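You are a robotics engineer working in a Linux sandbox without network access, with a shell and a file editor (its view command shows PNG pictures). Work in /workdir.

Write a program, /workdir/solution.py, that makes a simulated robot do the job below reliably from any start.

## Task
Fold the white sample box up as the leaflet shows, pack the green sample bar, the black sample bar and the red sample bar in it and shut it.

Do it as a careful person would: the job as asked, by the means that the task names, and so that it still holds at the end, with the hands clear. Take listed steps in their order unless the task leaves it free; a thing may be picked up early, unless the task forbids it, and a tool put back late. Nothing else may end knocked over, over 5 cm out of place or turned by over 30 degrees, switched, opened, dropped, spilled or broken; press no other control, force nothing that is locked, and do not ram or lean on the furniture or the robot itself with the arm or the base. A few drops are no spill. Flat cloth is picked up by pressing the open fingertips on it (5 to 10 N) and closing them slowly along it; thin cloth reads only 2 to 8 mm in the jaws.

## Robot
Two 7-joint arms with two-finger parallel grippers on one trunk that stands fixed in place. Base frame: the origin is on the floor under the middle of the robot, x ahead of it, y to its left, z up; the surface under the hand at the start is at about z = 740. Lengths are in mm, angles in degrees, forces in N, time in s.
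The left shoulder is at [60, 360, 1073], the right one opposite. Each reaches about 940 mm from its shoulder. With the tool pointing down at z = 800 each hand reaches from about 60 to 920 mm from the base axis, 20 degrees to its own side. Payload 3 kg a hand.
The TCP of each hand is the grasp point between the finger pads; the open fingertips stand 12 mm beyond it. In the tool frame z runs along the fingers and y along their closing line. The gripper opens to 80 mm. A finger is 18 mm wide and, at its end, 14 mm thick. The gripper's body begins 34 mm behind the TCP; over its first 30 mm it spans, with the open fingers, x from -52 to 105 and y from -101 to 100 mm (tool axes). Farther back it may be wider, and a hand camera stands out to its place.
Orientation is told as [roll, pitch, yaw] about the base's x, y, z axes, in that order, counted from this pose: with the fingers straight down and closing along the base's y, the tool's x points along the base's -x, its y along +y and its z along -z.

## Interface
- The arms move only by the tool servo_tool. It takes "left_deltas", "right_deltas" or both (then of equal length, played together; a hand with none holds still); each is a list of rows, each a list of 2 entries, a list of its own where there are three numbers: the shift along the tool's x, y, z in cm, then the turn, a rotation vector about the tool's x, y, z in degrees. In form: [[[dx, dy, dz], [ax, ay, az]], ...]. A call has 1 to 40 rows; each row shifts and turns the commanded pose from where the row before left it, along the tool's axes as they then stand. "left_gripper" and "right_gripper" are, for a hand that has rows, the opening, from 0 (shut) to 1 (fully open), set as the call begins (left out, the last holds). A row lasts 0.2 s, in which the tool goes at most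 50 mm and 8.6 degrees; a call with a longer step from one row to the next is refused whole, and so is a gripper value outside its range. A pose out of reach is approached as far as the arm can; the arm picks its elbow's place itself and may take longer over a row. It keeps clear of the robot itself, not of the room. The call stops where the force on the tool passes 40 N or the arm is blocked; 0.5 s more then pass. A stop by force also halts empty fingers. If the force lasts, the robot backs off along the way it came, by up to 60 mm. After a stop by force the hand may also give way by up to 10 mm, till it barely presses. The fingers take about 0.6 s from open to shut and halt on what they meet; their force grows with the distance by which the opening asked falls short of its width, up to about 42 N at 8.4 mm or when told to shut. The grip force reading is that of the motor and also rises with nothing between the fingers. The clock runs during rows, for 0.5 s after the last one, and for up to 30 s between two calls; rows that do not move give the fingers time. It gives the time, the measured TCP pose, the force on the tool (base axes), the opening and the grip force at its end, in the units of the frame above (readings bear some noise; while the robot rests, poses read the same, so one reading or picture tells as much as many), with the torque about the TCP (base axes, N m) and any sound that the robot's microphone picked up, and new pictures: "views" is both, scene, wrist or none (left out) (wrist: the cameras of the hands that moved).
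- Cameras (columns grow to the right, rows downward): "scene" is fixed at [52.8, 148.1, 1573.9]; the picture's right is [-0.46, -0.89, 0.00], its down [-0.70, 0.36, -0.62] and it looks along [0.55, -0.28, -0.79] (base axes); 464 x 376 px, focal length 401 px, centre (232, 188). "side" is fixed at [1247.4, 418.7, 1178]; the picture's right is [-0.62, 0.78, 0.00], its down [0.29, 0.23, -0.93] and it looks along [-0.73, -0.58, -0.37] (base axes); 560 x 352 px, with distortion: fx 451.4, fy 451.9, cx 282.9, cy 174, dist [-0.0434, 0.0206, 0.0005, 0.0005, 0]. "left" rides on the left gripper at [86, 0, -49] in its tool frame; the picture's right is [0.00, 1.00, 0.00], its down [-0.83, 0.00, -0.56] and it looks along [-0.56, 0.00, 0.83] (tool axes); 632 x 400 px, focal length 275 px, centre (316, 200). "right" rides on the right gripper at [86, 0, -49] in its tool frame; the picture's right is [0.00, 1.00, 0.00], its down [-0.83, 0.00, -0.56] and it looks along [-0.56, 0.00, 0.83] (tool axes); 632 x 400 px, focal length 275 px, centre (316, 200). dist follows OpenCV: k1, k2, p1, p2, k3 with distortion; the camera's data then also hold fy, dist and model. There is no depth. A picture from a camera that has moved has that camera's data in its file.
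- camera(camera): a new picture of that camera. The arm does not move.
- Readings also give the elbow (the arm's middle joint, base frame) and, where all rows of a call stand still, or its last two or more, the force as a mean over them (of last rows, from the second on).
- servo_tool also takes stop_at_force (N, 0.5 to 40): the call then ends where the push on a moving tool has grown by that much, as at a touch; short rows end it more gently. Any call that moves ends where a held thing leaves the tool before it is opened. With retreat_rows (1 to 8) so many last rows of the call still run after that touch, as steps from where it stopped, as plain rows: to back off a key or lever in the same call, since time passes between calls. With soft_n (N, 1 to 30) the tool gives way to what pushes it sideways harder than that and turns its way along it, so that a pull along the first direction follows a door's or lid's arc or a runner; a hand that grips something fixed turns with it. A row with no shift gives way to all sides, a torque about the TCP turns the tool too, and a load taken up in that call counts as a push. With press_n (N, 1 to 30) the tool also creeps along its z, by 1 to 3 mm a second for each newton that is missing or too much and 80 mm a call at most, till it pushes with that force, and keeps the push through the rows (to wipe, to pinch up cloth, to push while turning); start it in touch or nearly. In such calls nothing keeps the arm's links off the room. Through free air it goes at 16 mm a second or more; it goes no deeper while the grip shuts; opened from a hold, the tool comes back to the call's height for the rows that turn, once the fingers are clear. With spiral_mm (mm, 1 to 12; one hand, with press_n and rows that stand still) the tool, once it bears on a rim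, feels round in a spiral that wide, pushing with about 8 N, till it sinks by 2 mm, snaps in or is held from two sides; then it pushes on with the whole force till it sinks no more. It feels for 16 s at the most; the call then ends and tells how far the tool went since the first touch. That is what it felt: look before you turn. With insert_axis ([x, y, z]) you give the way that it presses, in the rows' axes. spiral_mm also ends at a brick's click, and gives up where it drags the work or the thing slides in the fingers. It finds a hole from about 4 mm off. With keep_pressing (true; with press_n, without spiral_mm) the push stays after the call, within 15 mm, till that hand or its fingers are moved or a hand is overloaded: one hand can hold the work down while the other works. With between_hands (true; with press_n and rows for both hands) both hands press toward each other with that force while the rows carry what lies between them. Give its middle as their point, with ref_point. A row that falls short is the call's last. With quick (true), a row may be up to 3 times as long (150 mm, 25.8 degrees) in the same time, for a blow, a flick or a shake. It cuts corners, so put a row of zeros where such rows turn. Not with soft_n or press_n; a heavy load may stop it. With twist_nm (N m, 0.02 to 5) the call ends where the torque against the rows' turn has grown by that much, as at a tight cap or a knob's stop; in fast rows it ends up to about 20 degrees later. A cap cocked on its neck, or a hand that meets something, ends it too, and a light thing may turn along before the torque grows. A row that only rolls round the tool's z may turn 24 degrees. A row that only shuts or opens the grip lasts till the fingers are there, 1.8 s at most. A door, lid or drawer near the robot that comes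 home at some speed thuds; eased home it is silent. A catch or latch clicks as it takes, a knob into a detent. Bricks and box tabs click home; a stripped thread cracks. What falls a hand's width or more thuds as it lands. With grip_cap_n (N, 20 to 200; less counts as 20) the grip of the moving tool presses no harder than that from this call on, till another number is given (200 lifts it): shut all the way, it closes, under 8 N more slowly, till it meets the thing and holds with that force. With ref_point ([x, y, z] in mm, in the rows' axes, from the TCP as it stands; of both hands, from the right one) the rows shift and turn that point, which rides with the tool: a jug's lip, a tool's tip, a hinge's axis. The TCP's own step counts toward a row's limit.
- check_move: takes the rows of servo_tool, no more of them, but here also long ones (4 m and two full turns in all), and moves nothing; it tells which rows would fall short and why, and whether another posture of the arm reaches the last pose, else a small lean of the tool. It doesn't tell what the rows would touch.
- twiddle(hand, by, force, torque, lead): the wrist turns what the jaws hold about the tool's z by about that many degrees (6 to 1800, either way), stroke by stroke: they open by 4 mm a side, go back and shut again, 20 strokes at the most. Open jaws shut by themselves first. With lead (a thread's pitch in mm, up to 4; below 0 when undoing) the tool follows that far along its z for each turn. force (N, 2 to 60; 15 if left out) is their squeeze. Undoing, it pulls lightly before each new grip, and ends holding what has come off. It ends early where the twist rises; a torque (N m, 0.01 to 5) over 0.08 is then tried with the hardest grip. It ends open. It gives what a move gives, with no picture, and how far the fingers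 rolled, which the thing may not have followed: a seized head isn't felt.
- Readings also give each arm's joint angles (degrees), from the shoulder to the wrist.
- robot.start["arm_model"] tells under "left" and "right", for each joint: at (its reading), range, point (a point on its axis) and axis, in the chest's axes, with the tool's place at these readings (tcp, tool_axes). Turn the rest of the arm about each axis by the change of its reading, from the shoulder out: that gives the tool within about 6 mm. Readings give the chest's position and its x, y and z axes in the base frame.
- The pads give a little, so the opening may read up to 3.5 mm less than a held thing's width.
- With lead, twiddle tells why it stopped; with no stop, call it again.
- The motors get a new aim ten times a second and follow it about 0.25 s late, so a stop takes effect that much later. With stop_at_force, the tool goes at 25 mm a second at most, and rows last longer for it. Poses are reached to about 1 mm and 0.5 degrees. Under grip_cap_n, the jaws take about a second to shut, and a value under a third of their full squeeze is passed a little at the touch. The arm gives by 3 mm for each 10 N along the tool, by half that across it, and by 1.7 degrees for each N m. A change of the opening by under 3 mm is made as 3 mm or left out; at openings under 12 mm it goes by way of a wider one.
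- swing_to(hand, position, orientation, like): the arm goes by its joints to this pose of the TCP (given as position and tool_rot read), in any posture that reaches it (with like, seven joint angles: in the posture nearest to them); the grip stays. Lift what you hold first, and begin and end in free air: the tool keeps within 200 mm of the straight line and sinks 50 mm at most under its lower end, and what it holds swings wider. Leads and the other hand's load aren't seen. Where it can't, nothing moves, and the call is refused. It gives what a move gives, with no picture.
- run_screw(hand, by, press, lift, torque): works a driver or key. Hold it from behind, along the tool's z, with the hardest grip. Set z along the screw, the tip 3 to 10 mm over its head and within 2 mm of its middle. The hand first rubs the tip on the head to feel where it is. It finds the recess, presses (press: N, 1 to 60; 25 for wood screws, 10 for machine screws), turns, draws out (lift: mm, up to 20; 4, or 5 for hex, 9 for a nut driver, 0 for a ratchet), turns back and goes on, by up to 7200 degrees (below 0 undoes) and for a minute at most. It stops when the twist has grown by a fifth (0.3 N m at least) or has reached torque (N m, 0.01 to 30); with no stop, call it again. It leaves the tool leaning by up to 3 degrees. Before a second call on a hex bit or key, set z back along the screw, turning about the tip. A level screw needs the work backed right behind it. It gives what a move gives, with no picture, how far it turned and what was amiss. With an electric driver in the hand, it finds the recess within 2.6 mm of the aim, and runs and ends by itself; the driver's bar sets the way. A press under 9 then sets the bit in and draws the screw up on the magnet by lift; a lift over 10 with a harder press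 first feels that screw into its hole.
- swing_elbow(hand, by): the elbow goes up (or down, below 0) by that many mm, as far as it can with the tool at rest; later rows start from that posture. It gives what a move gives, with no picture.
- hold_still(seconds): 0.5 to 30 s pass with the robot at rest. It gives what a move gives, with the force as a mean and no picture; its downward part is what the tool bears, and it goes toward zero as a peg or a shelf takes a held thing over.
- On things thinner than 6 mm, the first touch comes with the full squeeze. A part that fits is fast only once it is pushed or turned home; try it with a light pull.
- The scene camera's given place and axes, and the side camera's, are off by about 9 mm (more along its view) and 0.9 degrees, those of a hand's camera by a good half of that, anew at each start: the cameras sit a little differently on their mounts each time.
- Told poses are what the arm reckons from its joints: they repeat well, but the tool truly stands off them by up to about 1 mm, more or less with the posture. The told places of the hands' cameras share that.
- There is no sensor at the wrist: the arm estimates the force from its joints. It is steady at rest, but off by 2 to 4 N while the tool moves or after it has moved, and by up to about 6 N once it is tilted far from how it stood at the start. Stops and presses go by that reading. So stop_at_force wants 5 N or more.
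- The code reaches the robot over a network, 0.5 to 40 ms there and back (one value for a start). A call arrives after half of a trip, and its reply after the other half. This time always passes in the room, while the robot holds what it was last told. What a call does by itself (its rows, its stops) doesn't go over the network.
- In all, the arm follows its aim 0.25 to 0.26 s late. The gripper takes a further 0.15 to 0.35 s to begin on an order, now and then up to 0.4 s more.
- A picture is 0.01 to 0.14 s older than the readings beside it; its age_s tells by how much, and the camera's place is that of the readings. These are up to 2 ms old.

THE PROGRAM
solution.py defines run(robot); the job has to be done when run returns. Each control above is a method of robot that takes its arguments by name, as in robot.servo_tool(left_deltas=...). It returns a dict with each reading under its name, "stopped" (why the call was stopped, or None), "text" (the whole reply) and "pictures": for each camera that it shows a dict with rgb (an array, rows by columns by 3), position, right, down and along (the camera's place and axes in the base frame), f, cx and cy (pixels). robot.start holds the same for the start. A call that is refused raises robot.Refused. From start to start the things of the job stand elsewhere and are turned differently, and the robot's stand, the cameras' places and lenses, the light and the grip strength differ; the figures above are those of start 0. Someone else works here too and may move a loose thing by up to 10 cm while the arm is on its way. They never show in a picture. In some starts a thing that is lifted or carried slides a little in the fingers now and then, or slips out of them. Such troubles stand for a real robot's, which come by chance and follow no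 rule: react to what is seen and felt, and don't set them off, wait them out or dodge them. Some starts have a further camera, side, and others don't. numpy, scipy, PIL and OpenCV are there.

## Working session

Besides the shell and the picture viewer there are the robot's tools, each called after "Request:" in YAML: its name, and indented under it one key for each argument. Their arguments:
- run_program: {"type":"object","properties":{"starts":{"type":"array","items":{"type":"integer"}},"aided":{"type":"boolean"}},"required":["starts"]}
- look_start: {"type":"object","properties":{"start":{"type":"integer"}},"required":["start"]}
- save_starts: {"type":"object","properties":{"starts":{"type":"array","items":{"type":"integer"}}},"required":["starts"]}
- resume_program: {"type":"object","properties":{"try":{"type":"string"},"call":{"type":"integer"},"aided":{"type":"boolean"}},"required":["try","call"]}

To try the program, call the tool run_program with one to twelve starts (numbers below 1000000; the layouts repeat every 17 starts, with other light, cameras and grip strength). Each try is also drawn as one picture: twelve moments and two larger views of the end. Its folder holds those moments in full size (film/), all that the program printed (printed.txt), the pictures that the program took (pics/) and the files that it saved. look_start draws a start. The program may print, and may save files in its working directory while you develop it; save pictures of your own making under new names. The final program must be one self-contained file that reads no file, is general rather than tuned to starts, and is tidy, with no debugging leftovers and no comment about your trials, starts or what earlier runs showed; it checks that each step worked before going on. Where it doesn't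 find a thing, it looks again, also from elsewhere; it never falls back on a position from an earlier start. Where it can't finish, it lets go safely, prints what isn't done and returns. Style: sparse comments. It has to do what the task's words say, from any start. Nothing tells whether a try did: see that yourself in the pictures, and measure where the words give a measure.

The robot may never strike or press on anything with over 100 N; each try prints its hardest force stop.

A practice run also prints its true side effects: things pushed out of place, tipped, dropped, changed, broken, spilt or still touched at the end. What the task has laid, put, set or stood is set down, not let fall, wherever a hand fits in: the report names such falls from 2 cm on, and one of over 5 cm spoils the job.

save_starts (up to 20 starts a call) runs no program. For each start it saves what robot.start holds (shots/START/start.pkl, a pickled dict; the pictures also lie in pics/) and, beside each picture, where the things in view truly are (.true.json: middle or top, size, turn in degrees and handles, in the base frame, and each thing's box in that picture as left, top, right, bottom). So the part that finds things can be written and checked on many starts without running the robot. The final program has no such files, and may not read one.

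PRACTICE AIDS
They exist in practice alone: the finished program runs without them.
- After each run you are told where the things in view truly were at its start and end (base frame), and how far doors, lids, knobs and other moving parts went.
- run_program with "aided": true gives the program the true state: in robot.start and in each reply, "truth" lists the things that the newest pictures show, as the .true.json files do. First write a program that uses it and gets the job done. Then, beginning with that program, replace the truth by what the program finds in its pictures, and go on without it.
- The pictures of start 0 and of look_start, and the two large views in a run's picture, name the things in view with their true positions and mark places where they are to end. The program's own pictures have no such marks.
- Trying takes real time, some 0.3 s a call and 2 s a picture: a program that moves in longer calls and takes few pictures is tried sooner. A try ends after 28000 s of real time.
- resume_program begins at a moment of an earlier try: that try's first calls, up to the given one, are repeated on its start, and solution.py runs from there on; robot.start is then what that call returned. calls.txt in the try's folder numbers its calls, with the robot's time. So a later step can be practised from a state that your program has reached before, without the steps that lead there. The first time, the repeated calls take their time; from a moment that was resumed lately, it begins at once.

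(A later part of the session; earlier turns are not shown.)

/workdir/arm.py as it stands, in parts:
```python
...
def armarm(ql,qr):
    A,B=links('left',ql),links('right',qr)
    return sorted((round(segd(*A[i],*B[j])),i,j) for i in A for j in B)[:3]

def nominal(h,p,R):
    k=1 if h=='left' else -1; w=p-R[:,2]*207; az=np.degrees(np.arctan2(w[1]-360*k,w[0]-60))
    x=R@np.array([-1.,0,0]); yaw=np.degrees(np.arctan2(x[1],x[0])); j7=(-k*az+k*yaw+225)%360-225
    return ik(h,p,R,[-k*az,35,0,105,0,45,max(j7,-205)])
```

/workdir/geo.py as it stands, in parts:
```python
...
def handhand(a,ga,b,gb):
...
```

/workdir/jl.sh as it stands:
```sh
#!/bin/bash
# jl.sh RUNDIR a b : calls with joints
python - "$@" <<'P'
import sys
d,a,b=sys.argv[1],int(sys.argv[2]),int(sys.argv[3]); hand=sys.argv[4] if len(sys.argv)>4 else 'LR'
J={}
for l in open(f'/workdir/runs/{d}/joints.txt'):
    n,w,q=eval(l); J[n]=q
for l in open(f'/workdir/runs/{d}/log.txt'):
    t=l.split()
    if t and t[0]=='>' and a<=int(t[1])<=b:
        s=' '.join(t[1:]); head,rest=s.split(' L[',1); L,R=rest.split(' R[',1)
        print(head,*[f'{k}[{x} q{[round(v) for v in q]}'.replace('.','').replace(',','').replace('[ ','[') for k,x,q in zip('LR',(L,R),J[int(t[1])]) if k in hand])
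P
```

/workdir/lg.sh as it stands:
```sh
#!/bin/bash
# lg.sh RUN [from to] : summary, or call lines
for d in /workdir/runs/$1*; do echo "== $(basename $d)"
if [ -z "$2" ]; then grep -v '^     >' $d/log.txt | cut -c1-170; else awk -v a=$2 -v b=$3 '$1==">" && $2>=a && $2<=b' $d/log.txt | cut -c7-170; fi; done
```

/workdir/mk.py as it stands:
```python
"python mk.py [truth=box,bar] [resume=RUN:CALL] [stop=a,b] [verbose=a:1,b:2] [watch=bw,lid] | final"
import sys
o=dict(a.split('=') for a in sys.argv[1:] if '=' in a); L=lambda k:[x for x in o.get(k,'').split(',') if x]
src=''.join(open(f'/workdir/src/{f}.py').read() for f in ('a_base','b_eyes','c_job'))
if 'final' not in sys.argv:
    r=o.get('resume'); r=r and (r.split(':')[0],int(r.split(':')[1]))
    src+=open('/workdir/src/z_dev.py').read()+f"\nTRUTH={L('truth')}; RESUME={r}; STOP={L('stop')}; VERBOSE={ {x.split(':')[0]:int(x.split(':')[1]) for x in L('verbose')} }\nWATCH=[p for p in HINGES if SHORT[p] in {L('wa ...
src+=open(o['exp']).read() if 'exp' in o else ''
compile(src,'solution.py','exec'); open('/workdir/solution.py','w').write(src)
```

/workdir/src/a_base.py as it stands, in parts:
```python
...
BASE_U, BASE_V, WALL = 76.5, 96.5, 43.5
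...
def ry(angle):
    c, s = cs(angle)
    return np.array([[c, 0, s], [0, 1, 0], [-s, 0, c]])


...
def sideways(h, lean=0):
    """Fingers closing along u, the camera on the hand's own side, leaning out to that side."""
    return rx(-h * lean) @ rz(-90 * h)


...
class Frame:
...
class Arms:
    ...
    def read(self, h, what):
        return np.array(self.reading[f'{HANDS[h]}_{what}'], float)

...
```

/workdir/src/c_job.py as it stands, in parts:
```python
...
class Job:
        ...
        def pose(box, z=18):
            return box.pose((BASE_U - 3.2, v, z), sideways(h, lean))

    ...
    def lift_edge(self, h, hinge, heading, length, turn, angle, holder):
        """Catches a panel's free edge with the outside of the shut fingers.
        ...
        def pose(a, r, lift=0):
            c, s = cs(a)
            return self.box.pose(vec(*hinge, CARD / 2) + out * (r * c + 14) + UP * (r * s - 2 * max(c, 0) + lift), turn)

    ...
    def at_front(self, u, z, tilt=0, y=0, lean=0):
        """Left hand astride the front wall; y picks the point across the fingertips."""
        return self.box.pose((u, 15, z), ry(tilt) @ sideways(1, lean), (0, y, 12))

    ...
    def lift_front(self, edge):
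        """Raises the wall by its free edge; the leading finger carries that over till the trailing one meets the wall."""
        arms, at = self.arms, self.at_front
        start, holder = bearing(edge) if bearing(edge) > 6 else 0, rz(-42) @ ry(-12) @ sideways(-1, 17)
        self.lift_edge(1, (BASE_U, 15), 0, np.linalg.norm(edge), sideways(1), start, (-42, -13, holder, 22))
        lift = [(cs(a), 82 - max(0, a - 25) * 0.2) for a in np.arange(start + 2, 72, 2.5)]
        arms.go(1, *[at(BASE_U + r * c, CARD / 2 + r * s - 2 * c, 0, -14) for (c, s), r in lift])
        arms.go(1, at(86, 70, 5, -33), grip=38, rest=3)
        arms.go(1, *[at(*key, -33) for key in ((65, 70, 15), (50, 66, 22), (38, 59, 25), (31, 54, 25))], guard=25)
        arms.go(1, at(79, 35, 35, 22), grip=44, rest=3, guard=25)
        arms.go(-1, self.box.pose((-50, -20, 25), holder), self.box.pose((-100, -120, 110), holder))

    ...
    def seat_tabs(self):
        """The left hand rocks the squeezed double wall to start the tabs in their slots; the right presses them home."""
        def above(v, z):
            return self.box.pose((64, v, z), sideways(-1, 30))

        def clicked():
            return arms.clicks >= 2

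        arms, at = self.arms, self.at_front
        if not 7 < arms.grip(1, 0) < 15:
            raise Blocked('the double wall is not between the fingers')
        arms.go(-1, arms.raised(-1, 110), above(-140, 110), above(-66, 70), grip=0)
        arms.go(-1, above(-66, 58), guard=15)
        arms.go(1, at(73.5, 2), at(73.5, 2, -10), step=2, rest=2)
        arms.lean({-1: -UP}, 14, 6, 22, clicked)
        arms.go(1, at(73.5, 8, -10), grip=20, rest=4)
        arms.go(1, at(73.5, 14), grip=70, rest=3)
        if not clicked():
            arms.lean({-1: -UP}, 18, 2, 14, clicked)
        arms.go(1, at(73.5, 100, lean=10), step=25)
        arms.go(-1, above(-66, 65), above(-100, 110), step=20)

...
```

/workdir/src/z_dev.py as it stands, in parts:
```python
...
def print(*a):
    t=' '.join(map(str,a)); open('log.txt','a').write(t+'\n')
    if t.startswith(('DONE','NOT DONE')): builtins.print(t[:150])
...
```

```bash
cd /workdir && grep -n "def armarm" -A14 arm.py | cut -c1-170; cat > t6.py <<'E'
import numpy as np,geo,arm
G={}; exec(''.join(open(f'src/{f}.py').read() for f in ('a_base','b_eyes','c_job')),G); globals().update({k:v for k,v in G.items() if k[0]!='_'})
for lv,rv,lean,tilt in ((15,-66,30,0),(25,-70,30,0),(25,-70,38,0),(25,-70,30,15),(25,-70,30,-15),(25,-70,38,-15),(25,-70,38,15)):
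    o=[]
    for y in (-92,58):
        b=Frame(505,y); L=b.pose((73.5,lv,6),ry(-10)@sideways(1)); R=b.pose((64,rv,50),ry(tilt)@sideways(-1,lean))
        ql,e1=arm.nominal('left',*L); qr,e2=arm.nominal('right',*R)
        o+=[[(round(a[0]),*a[1:]) for a in sorted(arm.armarm(ql,qr))[:2]],round(geo.handhand(L,70,R,0)[0]),qr.round()[[3,4,5]].tolist()]
    print(lv,rv,lean,tilt,o)
E
python t6.py
```

```text
25:def armarm(ql,qr):
26-    A,B=links('left',ql),links('right',qr)
27-    return sorted((round(segd(*A[i],*B[j])),i,j) for i in A for j in B)[:3]
28-
29-def nominal(h,p,R):
30-    k=1 if h=='left' else -1; w=p-R[:,2]*207; az=np.degrees(np.arctan2(w[1]-360*k,w[0]-60))
31-    x=R@np.array([-1.,0,0]); yaw=np.degrees(np.arctan2(x[1],x[0])); j7=(-k*az+k*yaw+225)%360-225
32-    return ik(h,p,R,[-k*az,35,0,105,0,45,max(j7,-205)])
15 -66 30 0 [[(143, 'l7', 'l7'), (147, 'l7', 'fore')], 20, [126.0, 63.0, 32.0], [(143, 'l7', 'l7'), (159, 'wrist', 'l7')], 20, [116.0, 64.0, 28.0]]
25 -70 30 0 [[(157, 'l7', 'l7'), (160, 'l7', 'fore')], 32, [127.0, 63.0, 33.0], [(157, 'l7', 'l7'), (172, 'wrist', 'l7')], 32, [116.0, 64.0, 28.0]]
25 -70 38 0 [[(171, 'l7', 'l7'), (180, 'l7', 'fore')], 36, [126.0, 71.0, 39.0], [(171, 'l7', 'l7'), (188, 'wrist', 'l7')], 36, [116.0, 77.0, 33.0]]
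25 -70 30 15 [[(162, 'l7', 'l7'), (178, 'l7', 'fore')], 32, [119.0, 47.0, 48.0], [(162, 'l7', 'l7'), (180, 'wrist', 'l7')], 32, [109.0, 51.0, 44.0]]
25 -70 30 -15 [[(144, 'l7', 'fore'), (144, 'l7', 'wrist')], 32, [129.0, 91.0, 23.0], [(156, 'l7', 'l7'), (158, 'l7', 'fore')], 32, [117.0, 92.0, 15.0]]
25 -70 38 -15 [[(169, 'l7', 'fore'), (169, 'l7', 'wrist')], 36, [129.0, 93.0, 32.0], [(170, 'l7', 'l7'), (175, 'l7', 'fore')], 36, [118.0, 101.0, 24.0]]
25 -70 38 15 [[(175, 'l7', 'l7'), (195, 'wrist', 'l7')], 36, [119.0, 56.0, 51.0], [(175, 'l7', 'l7'), (195, 'wrist', 'l7')], 36, [110.0, 63.0, 46.0]]
```

```bash
cd /workdir && python - <<'P'
p='src/c_job.py'; s=open(p).read()
def R(a,b,n=1):
    global s
    assert s.count(a)==n,(s.count(a),a); s=s.replace(a,b)
R("self.box.pose((u, 15, z), ry(tilt) @ sideways(1, lean)","self.box.pose((u, 24, z), ry(tilt) @ sideways(1, lean)")
R("self.lift_edge(1, (BASE_U, 15), 0,","self.lift_edge(1, (BASE_U, 24), 0,")
R("(-42, -13, holder, 22)","(-42, -4, holder, 22)")
R("self.box.pose((-50, -20, 25), holder)","self.box.pose((-50, -12, 25), holder)")
R("self.box.pose((64, v, z), sideways(-1, 30))","self.box.pose((64, v, z), ry(5) @ sideways(-1, 39))")
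R("above(-140, 110), above(-66, 70), grip=0)","above(-120, 110), above(-70, 73), grip=0)")
R("above(-66, 58), guard=15","above(-70, 61), guard=15")
R("above(-66, 65), above(-100, 110)","above(-70, 68), above(-80, 110)")
open(p,'w').write(s)
P
python dry2.py 4,8,13 8 | grep -E "front|leaf";  python mk.py resume=054_start8:125 verbose=front:2 watch=fw,wt,iw stop=creasing
```

```text
   ('e front wall', 'j6') (-16, (-1, 'lift_front', 406))
   ('e front wall', 'card') (1, ('body-wt', 'seat_tabs', 439))
   ('e front wall', 'card') (1, ('body-wt', 'seat_tabs', 439))
   ('he back wall', 'reach') (-2, ((1, [-37.0, -37.0, 59.0, 173.0, 89.0, 68.0, -141.0]), 'pinch_front', 229))
   (' the red bar', 'leaf') (23, ('body', 'carry_bar', 674))
   ('ng up a side', 'leaf') (22, ('cam', 'drag', 218))
   ('e front wall', 'arm') (184, (('fore', 'l7'), 'lift_front', 403))
   ('e front wall', 'card') (1, ('body-wt', 'seat_tabs', 439))
   ('he back wall', 'reach') (-3, ((1, [-46.0, -44.0, 65.0, 173.0, 90.0, 77.0, -143.0]), 'pinch_front', 229))
```

Request:
resume_program:
  try: "054_start8"
  call: 125
  aided: true

```text
start 8: the program ran to its end; ended at 586 s after 179 calls; force stops 0; side effects: none; picture: runs/057_start8/film.png
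truly, at the start (base frame, mm): white sample box middle [569.0, -18.0, 741.0], turned 99.0 degrees; green sample bar middle [831.0, 69.0, 749.0], turned 25.0 degrees; white sample box inside top [567.0, -18.0, 743.0], turned 99.0 degrees; black sample bar middle [819.0, -60.0, 749.0], turned -30.0 degrees; red sample bar middle [818.0, -175.0, 749.0], turned 96.0 degrees; sample box leaflet middle [564.0, -351.0, 873.0], turned -169.0 degrees; white sample box right side middle [551.0, 99.0, 741.0], turned to 0.0 degrees (shut 90.0, open 0.0); white sample box right front ear middle [651.0, 114.0, 741.0], turned to -0.0 degrees (shut 90.0, open 0.0); white sample box right back ear middle [455.0, 85.0, 741.0], turned to 0.0 degrees (shut 90.0, open 0.0); white sample box front wall middle [666.0, -3.0, 741.0], turned to -0.0 degrees (shut 90.0, open 0.0); white sample box wall top middle [691.0, 1.0, 741.0], turned to -0.0 degrees (shut 90.0, open 0.0); white sample box back wall middle [472.0, -32.0, 741.0], turned to -0.0 degrees (shut 90.0, open 0.0); white sample box inner wall middle [715.0, 4.0, 741.0], turned to 0.0 degrees (shut 90.0, open 0.0); white sample box right lid wing middle [361.0, 61.0, 741.0], turned to 0.0 degrees (shut 90.0, open 0.0); white sample box left side middle [586.0, -134.0, 741.0], turned to 0.0 degrees (shut 90.0, open 0.0); white sample box lid middle [380.0, -46.0, 741.0], turned to 0.0 degrees (shut 90.0, open 0.0)
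truly, at the end (base frame, mm): white sample box middle [508.0, 58.0, 742.0], turned 90.0 degrees; green sample bar middle [831.0, 69.0, 749.0], turned 25.0 degrees; white sample box inside top [506.0, 58.0, 743.0], turned 90.0 degrees; black sample bar middle [819.0, -60.0, 749.0], turned -30.0 degrees; red sample bar middle [818.0, -175.0, 749.0], turned 96.0 degrees; white sample box right side middle [508.0, 155.0, 763.0], turned to 88.6 degrees (shut 90.0, open 0.0); white sample box right back ear middle [430.0, 131.0, 763.0], turned to 78.2 degrees (shut 90.0, open 0.0); white sample box left side middle [507.0, -39.0, 763.0], turned to 88.6 degrees (shut 90.0, open 0.0); white sample box left back ear middle [429.0, -15.0, 763.0], turned to 79.0 degrees (shut 90.0, open 0.0); white sample box right front ear middle [581.0, 127.0, 764.0], turned to 89.5 degrees (shut 90.0, open 0.0); white sample box left front ear middle [581.0, -13.0, 764.0], turned to 89.5 degrees (shut 90.0, open 0.0); white sample box wall top middle [581.0, 57.0, 785.0], turned to 77.9 degrees (shut 90.0, open 0.0); white sample box inner wall middle [577.0, 57.0, 765.0], turned to 100.9 degrees (shut 90.0, open 0.0); white sample box back wall middle [409.0, 58.0, 742.0], turned to -0.0 degrees (shut 90.0, open 0.0); white sample box front wall middle [584.0, 57.0, 763.0], turned to 89.5 degrees (shut 90.0, open 0.0); white sample box right lid wing middle [314.0, 167.0, 742.0], turned to 0.1 degrees (shut 90.0, open 0.0)
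truly, parts that move: white sample box right side turns from 90 (shut) to 0 (open) degrees: 0 at the start, 0 to 89.4 on the way, 88.6 at the end; white sample box right front ear turns from 90 (shut) to 0 (open) degrees: -0 at the start, -0 to 119.1 on the way, 89.5 at the end; white sample box right back ear turns from 90 (shut) to 0 (open) degrees: 0 at the start, 0 to 78.6 on the way, 78.2 at the end; white sample box front wall turns from 90 (shut) to 0 (open) degrees: -0 at the start, -0 to 91.3 on the way, 89.5 at the end; white sample box wall top turns from 90 (shut) to 0 (open) degrees: -0 at the start, -0 to 90.8 on the way, 77.9 at the end; white sample box back wall turns from 90 (shut) to 0 (open) degrees: -0 at the start, -2.9 to 1.8 on the way, -0 at the end; white sample box inner wall turns from 90 (shut) to 0 (open) degrees: 0 at the start, 0 to 109.3 on the way, 100.9 at the end; white sample box right lid wing turns from 90 (shut) to 0 (open) degrees: 0 at the start, 0 to 0.1 on the way, 0.1 at the end
NOT DONE rolling over the front wall dev stop
```

```bash
cd /workdir && ./lg.sh 057 | cut -c1-120; ./lg.sh 057 170 225 | sed 's/\.//g' | cut -c1-130
```

```text
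== 057_start8
128 324s survey 0 (504,59,1) iw=4 s+=77 fe+=81 be+=79 s-=72 fe-=81 be-=79  
   ! 173 stopped in row 4 (left hand): the held thing left the tool; the comman
   ! 177 stopped in row 2 (left hand): the held thing left the tool; the comman
   ! 191 stopped in row 11 (right hand): the arm was blocked; the commanded pos
rolling over the front wall: stopped in row 11 (right hand): the arm was blocked; the commanded pose is now the measured
208 430s the front wall 1 (508,57,0) fw=51 wt=47 iw=62 s-=79 ERR wt+36 iw-34 cpu75
   ! 239 stopped in row 4 (left hand): the held thing left the tool; the comman
rolling over the front wall: out of reach
276 529s the front wall 2 (510,57,0) fw=90 wt=74 iw=104 s+=88 fe+=90 s-=88 fe-=90 ERR wt+28 fe+-10 cpu44
302 582s the front wall 3 (508,58,-0) wt=78 iw=101  
NOT DONE rolling over the front wall dev stop
== 057_start8
 170 fold_front L[62 24 40] F[-6 4 19] g34 R[-101 -120 110] F[ 1 -4 -0] g0 fw=85 wt=91 iw=15 box[-2 1]
 172 fold_front L[64 24 35] F[-5 1 20] g30 R[-101 -120 110] F[ 1 -3 -1] g0 fw=88 wt=60 iw=66 box[-1 1]
 174 fold_front L[65 25 17] F[-1 -1 2] g26 R[-101 -120 110] F[ 1 -3 0] g0 fw=88 wt=75 iw=78 box[-1 1]
 176 fold_front L[66 24 19] F[-1 -2 -1] g26 R[-100 -120 110] F[ 1 -3 -0] g0 fw=88 wt=76 iw=76 box[0 0]
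 178 fold_front L[66 24 10] F[2 1 2] g26 R[-101 -120 110] F[ 1 -3 0] g0 fw=88 wt=81 iw=76 box[0 1]
 180 fold_front L[65 24 8] F[2 2 1] g26 R[-101 -120 110] F[ 1 -3 0] g0 fw=88 wt=81 iw=76 box[0 1]
 182 fold_front L[67 24 9] F[ 1 0 -2] g17 R[-101 -120 110] F[ 1 -3 0] g0 fw=89 wt=77 iw=92 box[-2 1]
 184 fold_front L[69 24 8] F[-0 -0 -1] g10 R[-101 -120 110] F[ 1 -3 -0] g0 fw=90 wt=70 iw=108 box[-4 1]
 186 fold_front L[71 24 8] F[-0 -0 -1] g10 R[-101 -120 110] F[ 1 -3 -0] g0 fw=90 wt=70 iw=108 box[-2 1]
 188 fold_front L[73 24 8] F[ 0 -0 -2] g9 R[-100 -120 110] F[ 1 -4 -0] g0 fw=90 wt=71 iw=109 box[0 1]
 190 seat_tabs L[73 24 7] F[ 0 -0 -2] g9 R[-100 -120 110] F[ 1 -4 -0] g0 fw=90 wt=71 iw=109 box[0 1]
 192 seat_tabs L[72 22 8] F[ 1 2 -2] g9 R[ 25 -110 114] F[ 0 -1 0] g0 fw=90 wt=71 iw=109 box[-2 -1]
 194 let_go L[72 22 8] F[ 1 2 -1] g80 R[ 25 -110 114] F[ 0 -1 0] g0 fw=58 wt=48 iw=64 box[4 0]
 196 let_go L[72 22 58] F[ 1 0 -1] g80 R[ 25 -110 114] F[ 0 -1 -0] g0 fw=51 wt=47 iw=62 box[4 0]
 198 let_go L[ 72 22 104] F[-0 -1 -2] g80 R[ 25 -110 114] F[ 0 -1 0] g0 fw=51 wt=47 iw=62 box[4 0]
 200 view L[-48 136 279] F[-1 0 -1] g80 R[ -52 -134 280] F[ 1 -0 0] g0 wt=47 iw=62 box[4 0]
 202 straighten L[-48 135 280] F[-1 2 -1] g80 R[ -51 -135 280] F[-1 -1 0] g0 wt=47 iw=62 box[4 0]
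 206 view L[ 52 134 380] F[ 0 0 -1] g80 R[ 49 -136 380] F[ 2 -2 -0] g0 fw=51 wt=47 iw=62 box[4 0]
 210 hold_down L[ 76 24 134] F[ 3 -2 -1] g0 R[-165 -43 105] F[ 2 -2 1] g0 fw=51 wt=47 iw=62 box[-0 2]
 212 hold_down L[ 76 24 135] F[ 3 -1 -0] g0 R[-166 -18 9] F[ 1 -2 -0] g0 fw=51 wt=47 iw=62 box[-0 2]
 214 hold_down L[ 76 24 135] F[ 3 -1 -0] g0 R[-166 -18 3] F[-1 -4 10] g0 fw=51 wt=47 iw=62 box[-0 2]
 216 hold_down L[ 76 24 135] F[ 3 -1 -0] g0 R[-166 -18 3] F[-2 -6 18] g0 fw=51 wt=47 iw=62 box[-0 2]
 218 right_front L[91 23 99] F[ 1 -3 -1] g80 R[-166 -18 3] F[-3 -6 18] g0 fw=51 wt=47 iw=62 box[-0 2]
 220 right_front L[76 23 45] F[ 3 -2 -1] g80 R[-166 -18 3] F[-2 -6 18] g0 fw=51 wt=47 iw=62 box[-0 2]
 222 right_front L[50 24 66] F[ 7 -3 -2] g80 R[-166 -18 3] F[-2 -5 18] g0 fw=86 wt=39 iw=56 box[-0 2]
 224 right_front L[55 24 62] F[ 5 -5 -1] g68 R[-166 -18 3] F[-3 -6 18] g0 fw=87 wt=38 iw=56 box[-0 2]
```

```bash
cd /workdir; ./jl.sh 057_start8 189 191; ./jl.sh 057_start8 253 298 | sed 's/ box.*\] q/ q/' | cut -c1-190; ls runs/057_start8/pics | grep scene | sed -n 31,34p
```

```text
190 seat_tabs L[73 24 7] F[0 -0 -2] g9 q[33 37 -4 117 5 26 -65] R[-100 -120 110] F[1 -4 -0] g0 fw=90 wt=71 iw=109 box[0 1] q[51 7 -17 151 -64 6 46]
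254 seat_tabs L[74 24 9] F[2 1 -0] g9 q[41 38 -11 116 15 27 -72] R[-165 -18 3] F[-2 -2 18] g0 fw=90 wt=75 iw=106 q[48 28 6 140 6 7 -43]
256 seat_tabs L[74 24 8] F[1 0 -0] g9 q[40 38 -11 116 15 27 -72] R[-165 -20 47] F[2 -2 -1] g0 fw=90 wt=75 iw=106 q[47 21 7 142 6 13 -42]
258 let_go L[74 24 8] F[1 0 -0] g80 q[40 38 -11 116 15 27 -72] R[-165 -20 47] F[2 -2 -0] g0 fw=90 wt=74 iw=104 q[47 21 7 142 6 13 -42]
260 let_go L[74 24 58] F[1 -1 0] g80 q[42 32 -13 117 13 32 -70] R[-165 -20 47] F[2 -2 -0] g0 fw=90 wt=74 iw=104 q[47 21 7 142 6 13 -42]
262 let_go L[74 24 104] F[-0 -1 -1] g80 q[44 26 -16 118 12 37 -70] R[-164 -20 47] F[2 -2 -0] g0 fw=90 wt=74 iw=104 q[47 21 7 142 6 13 -42]
264 let_go L[74 25 104] F[-0 0 -1] g80 q[44 26 -16 118 12 37 -70] R[-165 -26 97] F[1 -2 -1] g0 fw=90 wt=74 iw=104 q[46 12 8 144 6 19 -42]
266 let_go L[74 25 104] F[-0 0 -0] g80 q[44 26 -16 118 12 37 -70] R[-165 -26 105] F[2 -2 -2] g0 fw=90 wt=74 iw=104 q[46 10 8 144 6 21 -42]
268 view L[-49 136 280] F[0 1 0] g80 q[43 -18 -19 143 -7 54 -62] R[-51 -135 281] F[1 -1 -1] g0 fw=90 wt=74 iw=104 q[35 -8 0 134 0 54 -55]
270 straighten L[-50 135 280] F[0 -0 -0] g80 q[23 -17 0 143 0 54 -67] R[-51 -135 281] F[1 -2 -1] g0 wt=74 iw=104 q[35 -8 0 134 0 54 -55]
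274 view L[49 135 380] F[1 -0 2] g80 q[21 -6 -2 116 0 70 -71] R[51 -135 380] F[1 -1 -1] g0 fw=90 wt=74 iw=104 q[32 2 -3 107 0 71 -61]
278 fold_front L[73 23 58] F[0 -1 2] g40 q[26 31 3 117 -3 32 -60] R[50 -134 380] F[1 -1 -1] g0 fw=90 wt=74 iw=104 q[32 2 -3 107 0 71 -61]
280 fold_front L[73 23 8] F[0 0 -0] g40 q[27 38 2 115 -2 27 -61] R[50 -135 380] F[0 -1 -0] g0 fw=90 wt=74 iw=104 q[32 2 -3 107 0 71 -61]
282 seat_tabs L[73 23 8] F[-0 0 -0] g9 q[27 38 2 115 -2 27 -61] R[50 -135 380] F[0 -1 -0] g0 fw=90 wt=75 iw=106 q[32 2 -3 107 0 71 -61]
284 seat_tabs L[73 24 8] F[1 0 0] g9 q[27 38 2 115 -2 27 -61] R[66 -72 72] F[2 -3 0] g0 fw=90 wt=75 iw=106 q[23 32 5 116 67 36 -118]
286 seat_tabs L[73 24 8] F[1 1 0] g9 q[27 38 2 115 -2 27 -61] R[65 -71 61] F[2 -3 2] g0 fw=90 wt=75 iw=106 q[23 34 6 115 68 36 -120]
288 seat_tabs L[74 23 7] F[1 1 10] g11 q[32 37 -4 120 -6 15 -55] R[65 -71 61] F[2 -3 1] g0 fw=91 wt=79 iw=101 q[23 34 6 115 68 36 -120]
290 seat_tabs L[73 23 7] F[1 0 9] g11 q[32 37 -4 120 -6 15 -55] R[65 -71 55] F[1 -3 1] g0 fw=91 wt=79 iw=101 box[-1 2] heard: click click q[23 35 6 115 69 35 -120]
292 seat_tabs L[73 24 8] F[-1 -0 3] g20 q[34 37 -5 122 -7 13 -54] R[65 -71 55] F[1 -3 1] g0 fw=90 wt=78 iw=101 q[23 35 6 115 69 35 -120]
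294 seat_tabs L[73 23 14] F[1 -0 -0] g71 q[26 37 2 116 -2 28 -61] R[65 -71 55] F[1 -3 0] g0 fw=90 wt=78 iw=101 q[23 35 6 115 69 35 -120]
296 seat_tabs L[73 24 100] F[2 -0 -1] g71 q[15 26 12 121 8 30 -72] R[65 -71 55] F[1 -3 1] g0 fw=90 wt=78 iw=101 q[23 35 6 115 69 35 -120]
298 seat_tabs L[73 24 100] F[2 -1 -1] g71 q[15 26 12 121 8 30 -72] R[65 -81 109] F[3 -3 -1] g0 fw=90 wt=78 iw=101 q[23 27 4 118 64 38 -115]
194_scene.json
194_scene.png
196_scene.json
196_scene.png
```

```bash
cd /workdir && wc -l src/*.py && ls
```

```text
  240 src/a_base.py
  518 src/b_eyes.py
  695 src/c_job.py
  326 src/old_b_eyes.py
    9 src/x_rock.py
   29 src/x_stiff.py
  125 src/z_dev.py
   11 src/z_survey.py
 1953 total
arm.py
dev37.py
dry.py
dry2.py
e.py
edges.json
edges.py
geo.py
jl.sh
last.sh
lg.sh
lib.py
lk.py
mk.py
odd.sh
pics
runs
s1.py
sh.py
shots
solution.py
src
src_bak53
start0
t1.py
t2.py
t3.py
t4.py
t5.py
t6.py
t7.py
t8.py
tools.py
v
vt.py
```

```bash
cd /workdir && cat src/a_base.py
```

```text
"""Folds the white sample box, packs the three sample bars in it and shuts it.

Hands are +1 (left) and -1 (right). The box frame stands on the table under the middle of the
base, with u toward the front wall, v to the left and z up. Lengths are in mm, angles in degrees.
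"""
import re

import cv2
import numpy as np
from scipy.optimize import least_squares
from scipy.spatial.transform import Rotation

HANDS = {1: 'left', -1: 'right'}
TABLE = 740.0
REACH = 780
DOWN = np.diag([-1.0, 1.0, -1.0])
UP = np.array([0.0, 0.0, 1.0])
TIP = (0, 0, 12)
HAND = np.array([(x, y, z) for x in (-22, 22) for y in np.linspace(-102, 102, 7) for z in (-34, -110)]
                + [(x, y, z) for x in (-52, 70, 112) for y in (-20, 20) for z in (-45, -88)])  # body and camera

CARD = 3.0
BASE_U, BASE_V, WALL = 76.5, 96.5, 43.5
LID, LID_V, WING, FLAP = 142.5, 92.0, 35.5, 36.0
BAR = np.array([85.0, 40.0, 18.0])
LOCKED = {'front': 89.5, 'top': 81, 'inner': 98, ('side', 1): 89, ('side', -1): 89, ('ear', 1, 1): 90, ('ear', -1, 1): 90}
SLOTS = {'green': 41, 'black': -41, 'red': 0}


class Blocked(Exception):
    """A move did not go as planned; the step is tried again after a new look."""


class Stuck(Exception):
    """The job cannot be finished."""


def vec(*values):
    return np.array(values, float)


def cs(angle):
    return np.cos(np.radians(angle)), np.sin(np.radians(angle))


def rx(angle):
    c, s = cs(angle)
    return np.array([[1, 0, 0], [0, c, -s], [0, s, c]])


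def ry(angle):
    c, s = cs(angle)
    return np.array([[c, 0, s], [0, 1, 0], [-s, 0, c]])


def rz(angle):
    c, s = cs(angle)
    return np.array([[c, -s, 0], [s, c, 0], [0, 0, 1]])


def about(rotvec):
    return Rotation.from_rotvec(rotvec, degrees=True).as_matrix()


def rotvec_of(matrix):
    return Rotation.from_matrix(matrix).as_rotvec(degrees=True)


def bearing(d):
    return np.degrees(np.arctan2(d[1], d[0]))


def wrap(angle, period=360):
    return (angle + period / 2) % period - period / 2


def sideways(h, lean=0):
    """Fingers closing along u, the camera on the hand's own side, leaning out to that side."""
    return rx(-h * lean) @ rz(-90 * h)


def shoulder(h):
    return vec(60, 360 * h)


class Frame:
    def __init__(self, x=0.0, y=0.0, yaw=0.0, z=0.0):
        self.xy, self.yaw, self.z = vec(x, y), yaw, z
        self.origin, self.axes = vec(x, y, TABLE + z), rz(yaw)

    def world(self, points):
        return self.origin + np.asarray(points, float) @ self.axes.T

    def local(self, points):
        return (np.asarray(points, float) - self.origin) @ self.axes

    def pose(self, point, turn=np.eye(3), at=TIP):
        """The TCP pose that puts the tool's point `at` on `point`, turned from straight down."""
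        axes = self.axes @ turn @ DOWN
        return self.world(point) - axes @ vec(*at), axes

    def toward(self, other, t):
        return Frame(*(self.xy + (other.xy - self.xy) * t), self.yaw + wrap(other.yaw - self.yaw) * t)


ROOM = Frame()


def shifted(pose, by):
    return pose[0] + by, pose[1]


class Arms:
    """Turns poses into servo rows and keeps track of where each hand has been sent."""

    def __init__(self, robot):
        self.robot = robot
        self.reading = robot.start
        self.clicks = 0
        self.sync()

    def take(self, reply):
        self.reading = reply
        self.clicks += sum(line.count('click') for line in reply['text'].splitlines() if 'heard' in line)

    def read(self, h, what):
        return np.array(self.reading[f'{HANDS[h]}_{what}'], float)

    def pose(self, h):
        turn = Rotation.from_euler('xyz', self.read(h, 'tool_rot'), degrees=True)
        return self.read(h, 'position'), turn.as_matrix() @ DOWN

    def tip(self, h):
        position, axes = self.pose(h)
        return position + axes @ TIP

    def sync(self):
        self.aim = {h: self.pose(h) for h in HANDS}

    @staticmethod
    def yaw_and_lean(h, axes):
        """Splits an orientation into a yaw within the wrist's range and the lean left over."""
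        _, _, z, w = Rotation.from_matrix(axes @ DOWN).as_quat()
        yaw = wrap(2 * bearing((w, z)) + 65 * h) - 65 * h
        return yaw, rotvec_of(axes @ DOWN @ rz(-yaw))

    def between(self, h, a, b, t):
        (yaw_a, lean_a), (yaw_b, lean_b) = self.yaw_and_lean(h, a[1]), self.yaw_and_lean(h, b[1])
        turn = about(lean_a + (lean_b - lean_a) * t) @ rz(yaw_a + (yaw_b - yaw_a) * t)
        return a[0] + (b[0] - a[0]) * t, turn @ DOWN

    def rows_needed(self, h, a, b, step):
        (yaw_a, lean_a), (yaw_b, lean_b) = self.yaw_and_lean(h, a[1]), self.yaw_and_lean(h, b[1])
        turn = abs(yaw_b - yaw_a) + np.linalg.norm(lean_b - lean_a)
        return int(np.ceil(max(np.linalg.norm(b[0] - a[0]) / step, turn / 8, 0.5)))

    def move(self, ways, step=40, grip=None, rest=0, guard=None, feel=None, carry=False):
        """Takes each hand through its poses, in step with the other.

        A push of more than `guard` newtons raises Blocked; one of `feel` ends the move and
        returns True. Card that slips out of loose fingers matters only with `carry`.
        """
        aims = dict(self.aim)
        paths = {h: [aims[h]] for h in ways}
        for i in range(max(map(len, ways.values()))):
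            legs = {h: (paths[h][-1], way[min(i, len(way) - 1)]) for h, way in ways.items()}
            n = max(self.rows_needed(h, *leg, step) for h, leg in legs.items())
            for h, leg in legs.items():
                paths[h] += [self.between(h, *leg, (k + 1) / n) for k in range(n)]
        for path in paths.values():
            path += path[-1:] * rest
        for i in range(0, len(path) - 1, 40):
            stop = self.servo({h: p[i:i + 41] for h, p in paths.items()}, grip, guard or feel)
            slipped = re.search(r'row (\d+).*left the tool', stop)
            if slipped and not carry:
                rest_of = {h: paths[h][i + int(slipped[1]):] if h in paths else [aims[h]] for h in HANDS}
                return self.move(rest_of, step, guard=guard, feel=feel)
            if stop and feel and not slipped:
                return True
            if stop:
                raise Blocked(stop)
        return False

    def servo(self, paths, grip, limit):
        order = {'stop_at_force': limit} if limit else {}
        for h, path in paths.items():
            order[f'{HANDS[h]}_deltas'] = [[((q - p) @ a / 10).tolist(), rotvec_of(a.T @ b).tolist()]
                                           for (p, a), (q, b) in zip(path, path[1:])]
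            if grip is not None:
                order[f'{HANDS[h]}_gripper'] = grip / 80
        self.take(self.robot.servo_tool(**order))
        self.aim.update({h: path[-1] for h, path in paths.items()})
        if self.reading['stopped']:
            self.sync()
        elif 'out of reach' in self.reading['text']:
            self.sync()
            raise Blocked('out of reach')
        return self.reading['stopped'] or ''

    def go(self, h, *poses, **how):
        return self.move({h: poses}, **how)

    def grip(self, h, width, rest=4):
        self.go(h, self.aim[h], grip=width, rest=rest)
        return float(self.read(h, 'grip_width'))

    def wait(self, seconds):
        self.take(self.robot.hold_still(seconds=seconds))

    def lean(self, directions, force, first, limit, enough=lambda: False):
        """Slowly advances each hand till it pushes with `force`. Returns how far they went, or None."""
        start = {h: (self.aim[h], self.read(h, 'ft_force')) for h in directions}
        gone = dict.fromkeys(directions, float(first))
        while max(gone.values()) <= limit:
            self.move({h: [shifted(start[h][0], d * gone[h])] for h, d in directions.items()}, step=1.7, rest=2)
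            push = {h: (start[h][1] - self.read(h, 'ft_force')) @ d for h, d in directions.items()}
            weak = [h for h in directions if push[h] < force - 2.5]
            if not weak or enough():
                return max(gone.values())
            for h in weak:
                gone[h] += 2.5 if push[h] < 4 else np.clip((force - push[h]) / 3, 1, 4)
        return None

    def raised(self, h, height):
        position, axes = self.aim[h]
        return shifted((position, axes), UP * max(0, TABLE + height - (position + axes @ TIP)[2]))

    def straighten(self, h, pose):
        """Swings an arm to the pose with its elbow up, if it has fallen short or its elbow has wandered."""
        position, axes = pose
        heading = bearing((position - axes[:, 2] * 207)[:2] - shoulder(h))
        like = vec(-h * heading, 25, 0, 115, 0, 45, h * (self.yaw_and_lean(h, axes)[0] - heading))
        if (np.abs(self.read(h, 'joint angles') - like)[[0, 2, 4]].max() > 15
                or np.linalg.norm(self.read(h, 'position') - position) > 15):
            orientation = Rotation.from_matrix(axes @ DOWN).as_euler('xyz', degrees=True)
            try:
                self.take(self.robot.swing_to(hand=HANDS[h], position=position.tolist(),
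                                              orientation=orientation.tolist(), like=like.tolist()))
            except self.robot.Refused:
                self.take(self.robot.swing_elbow(hand=HANDS[h], by=250))
```

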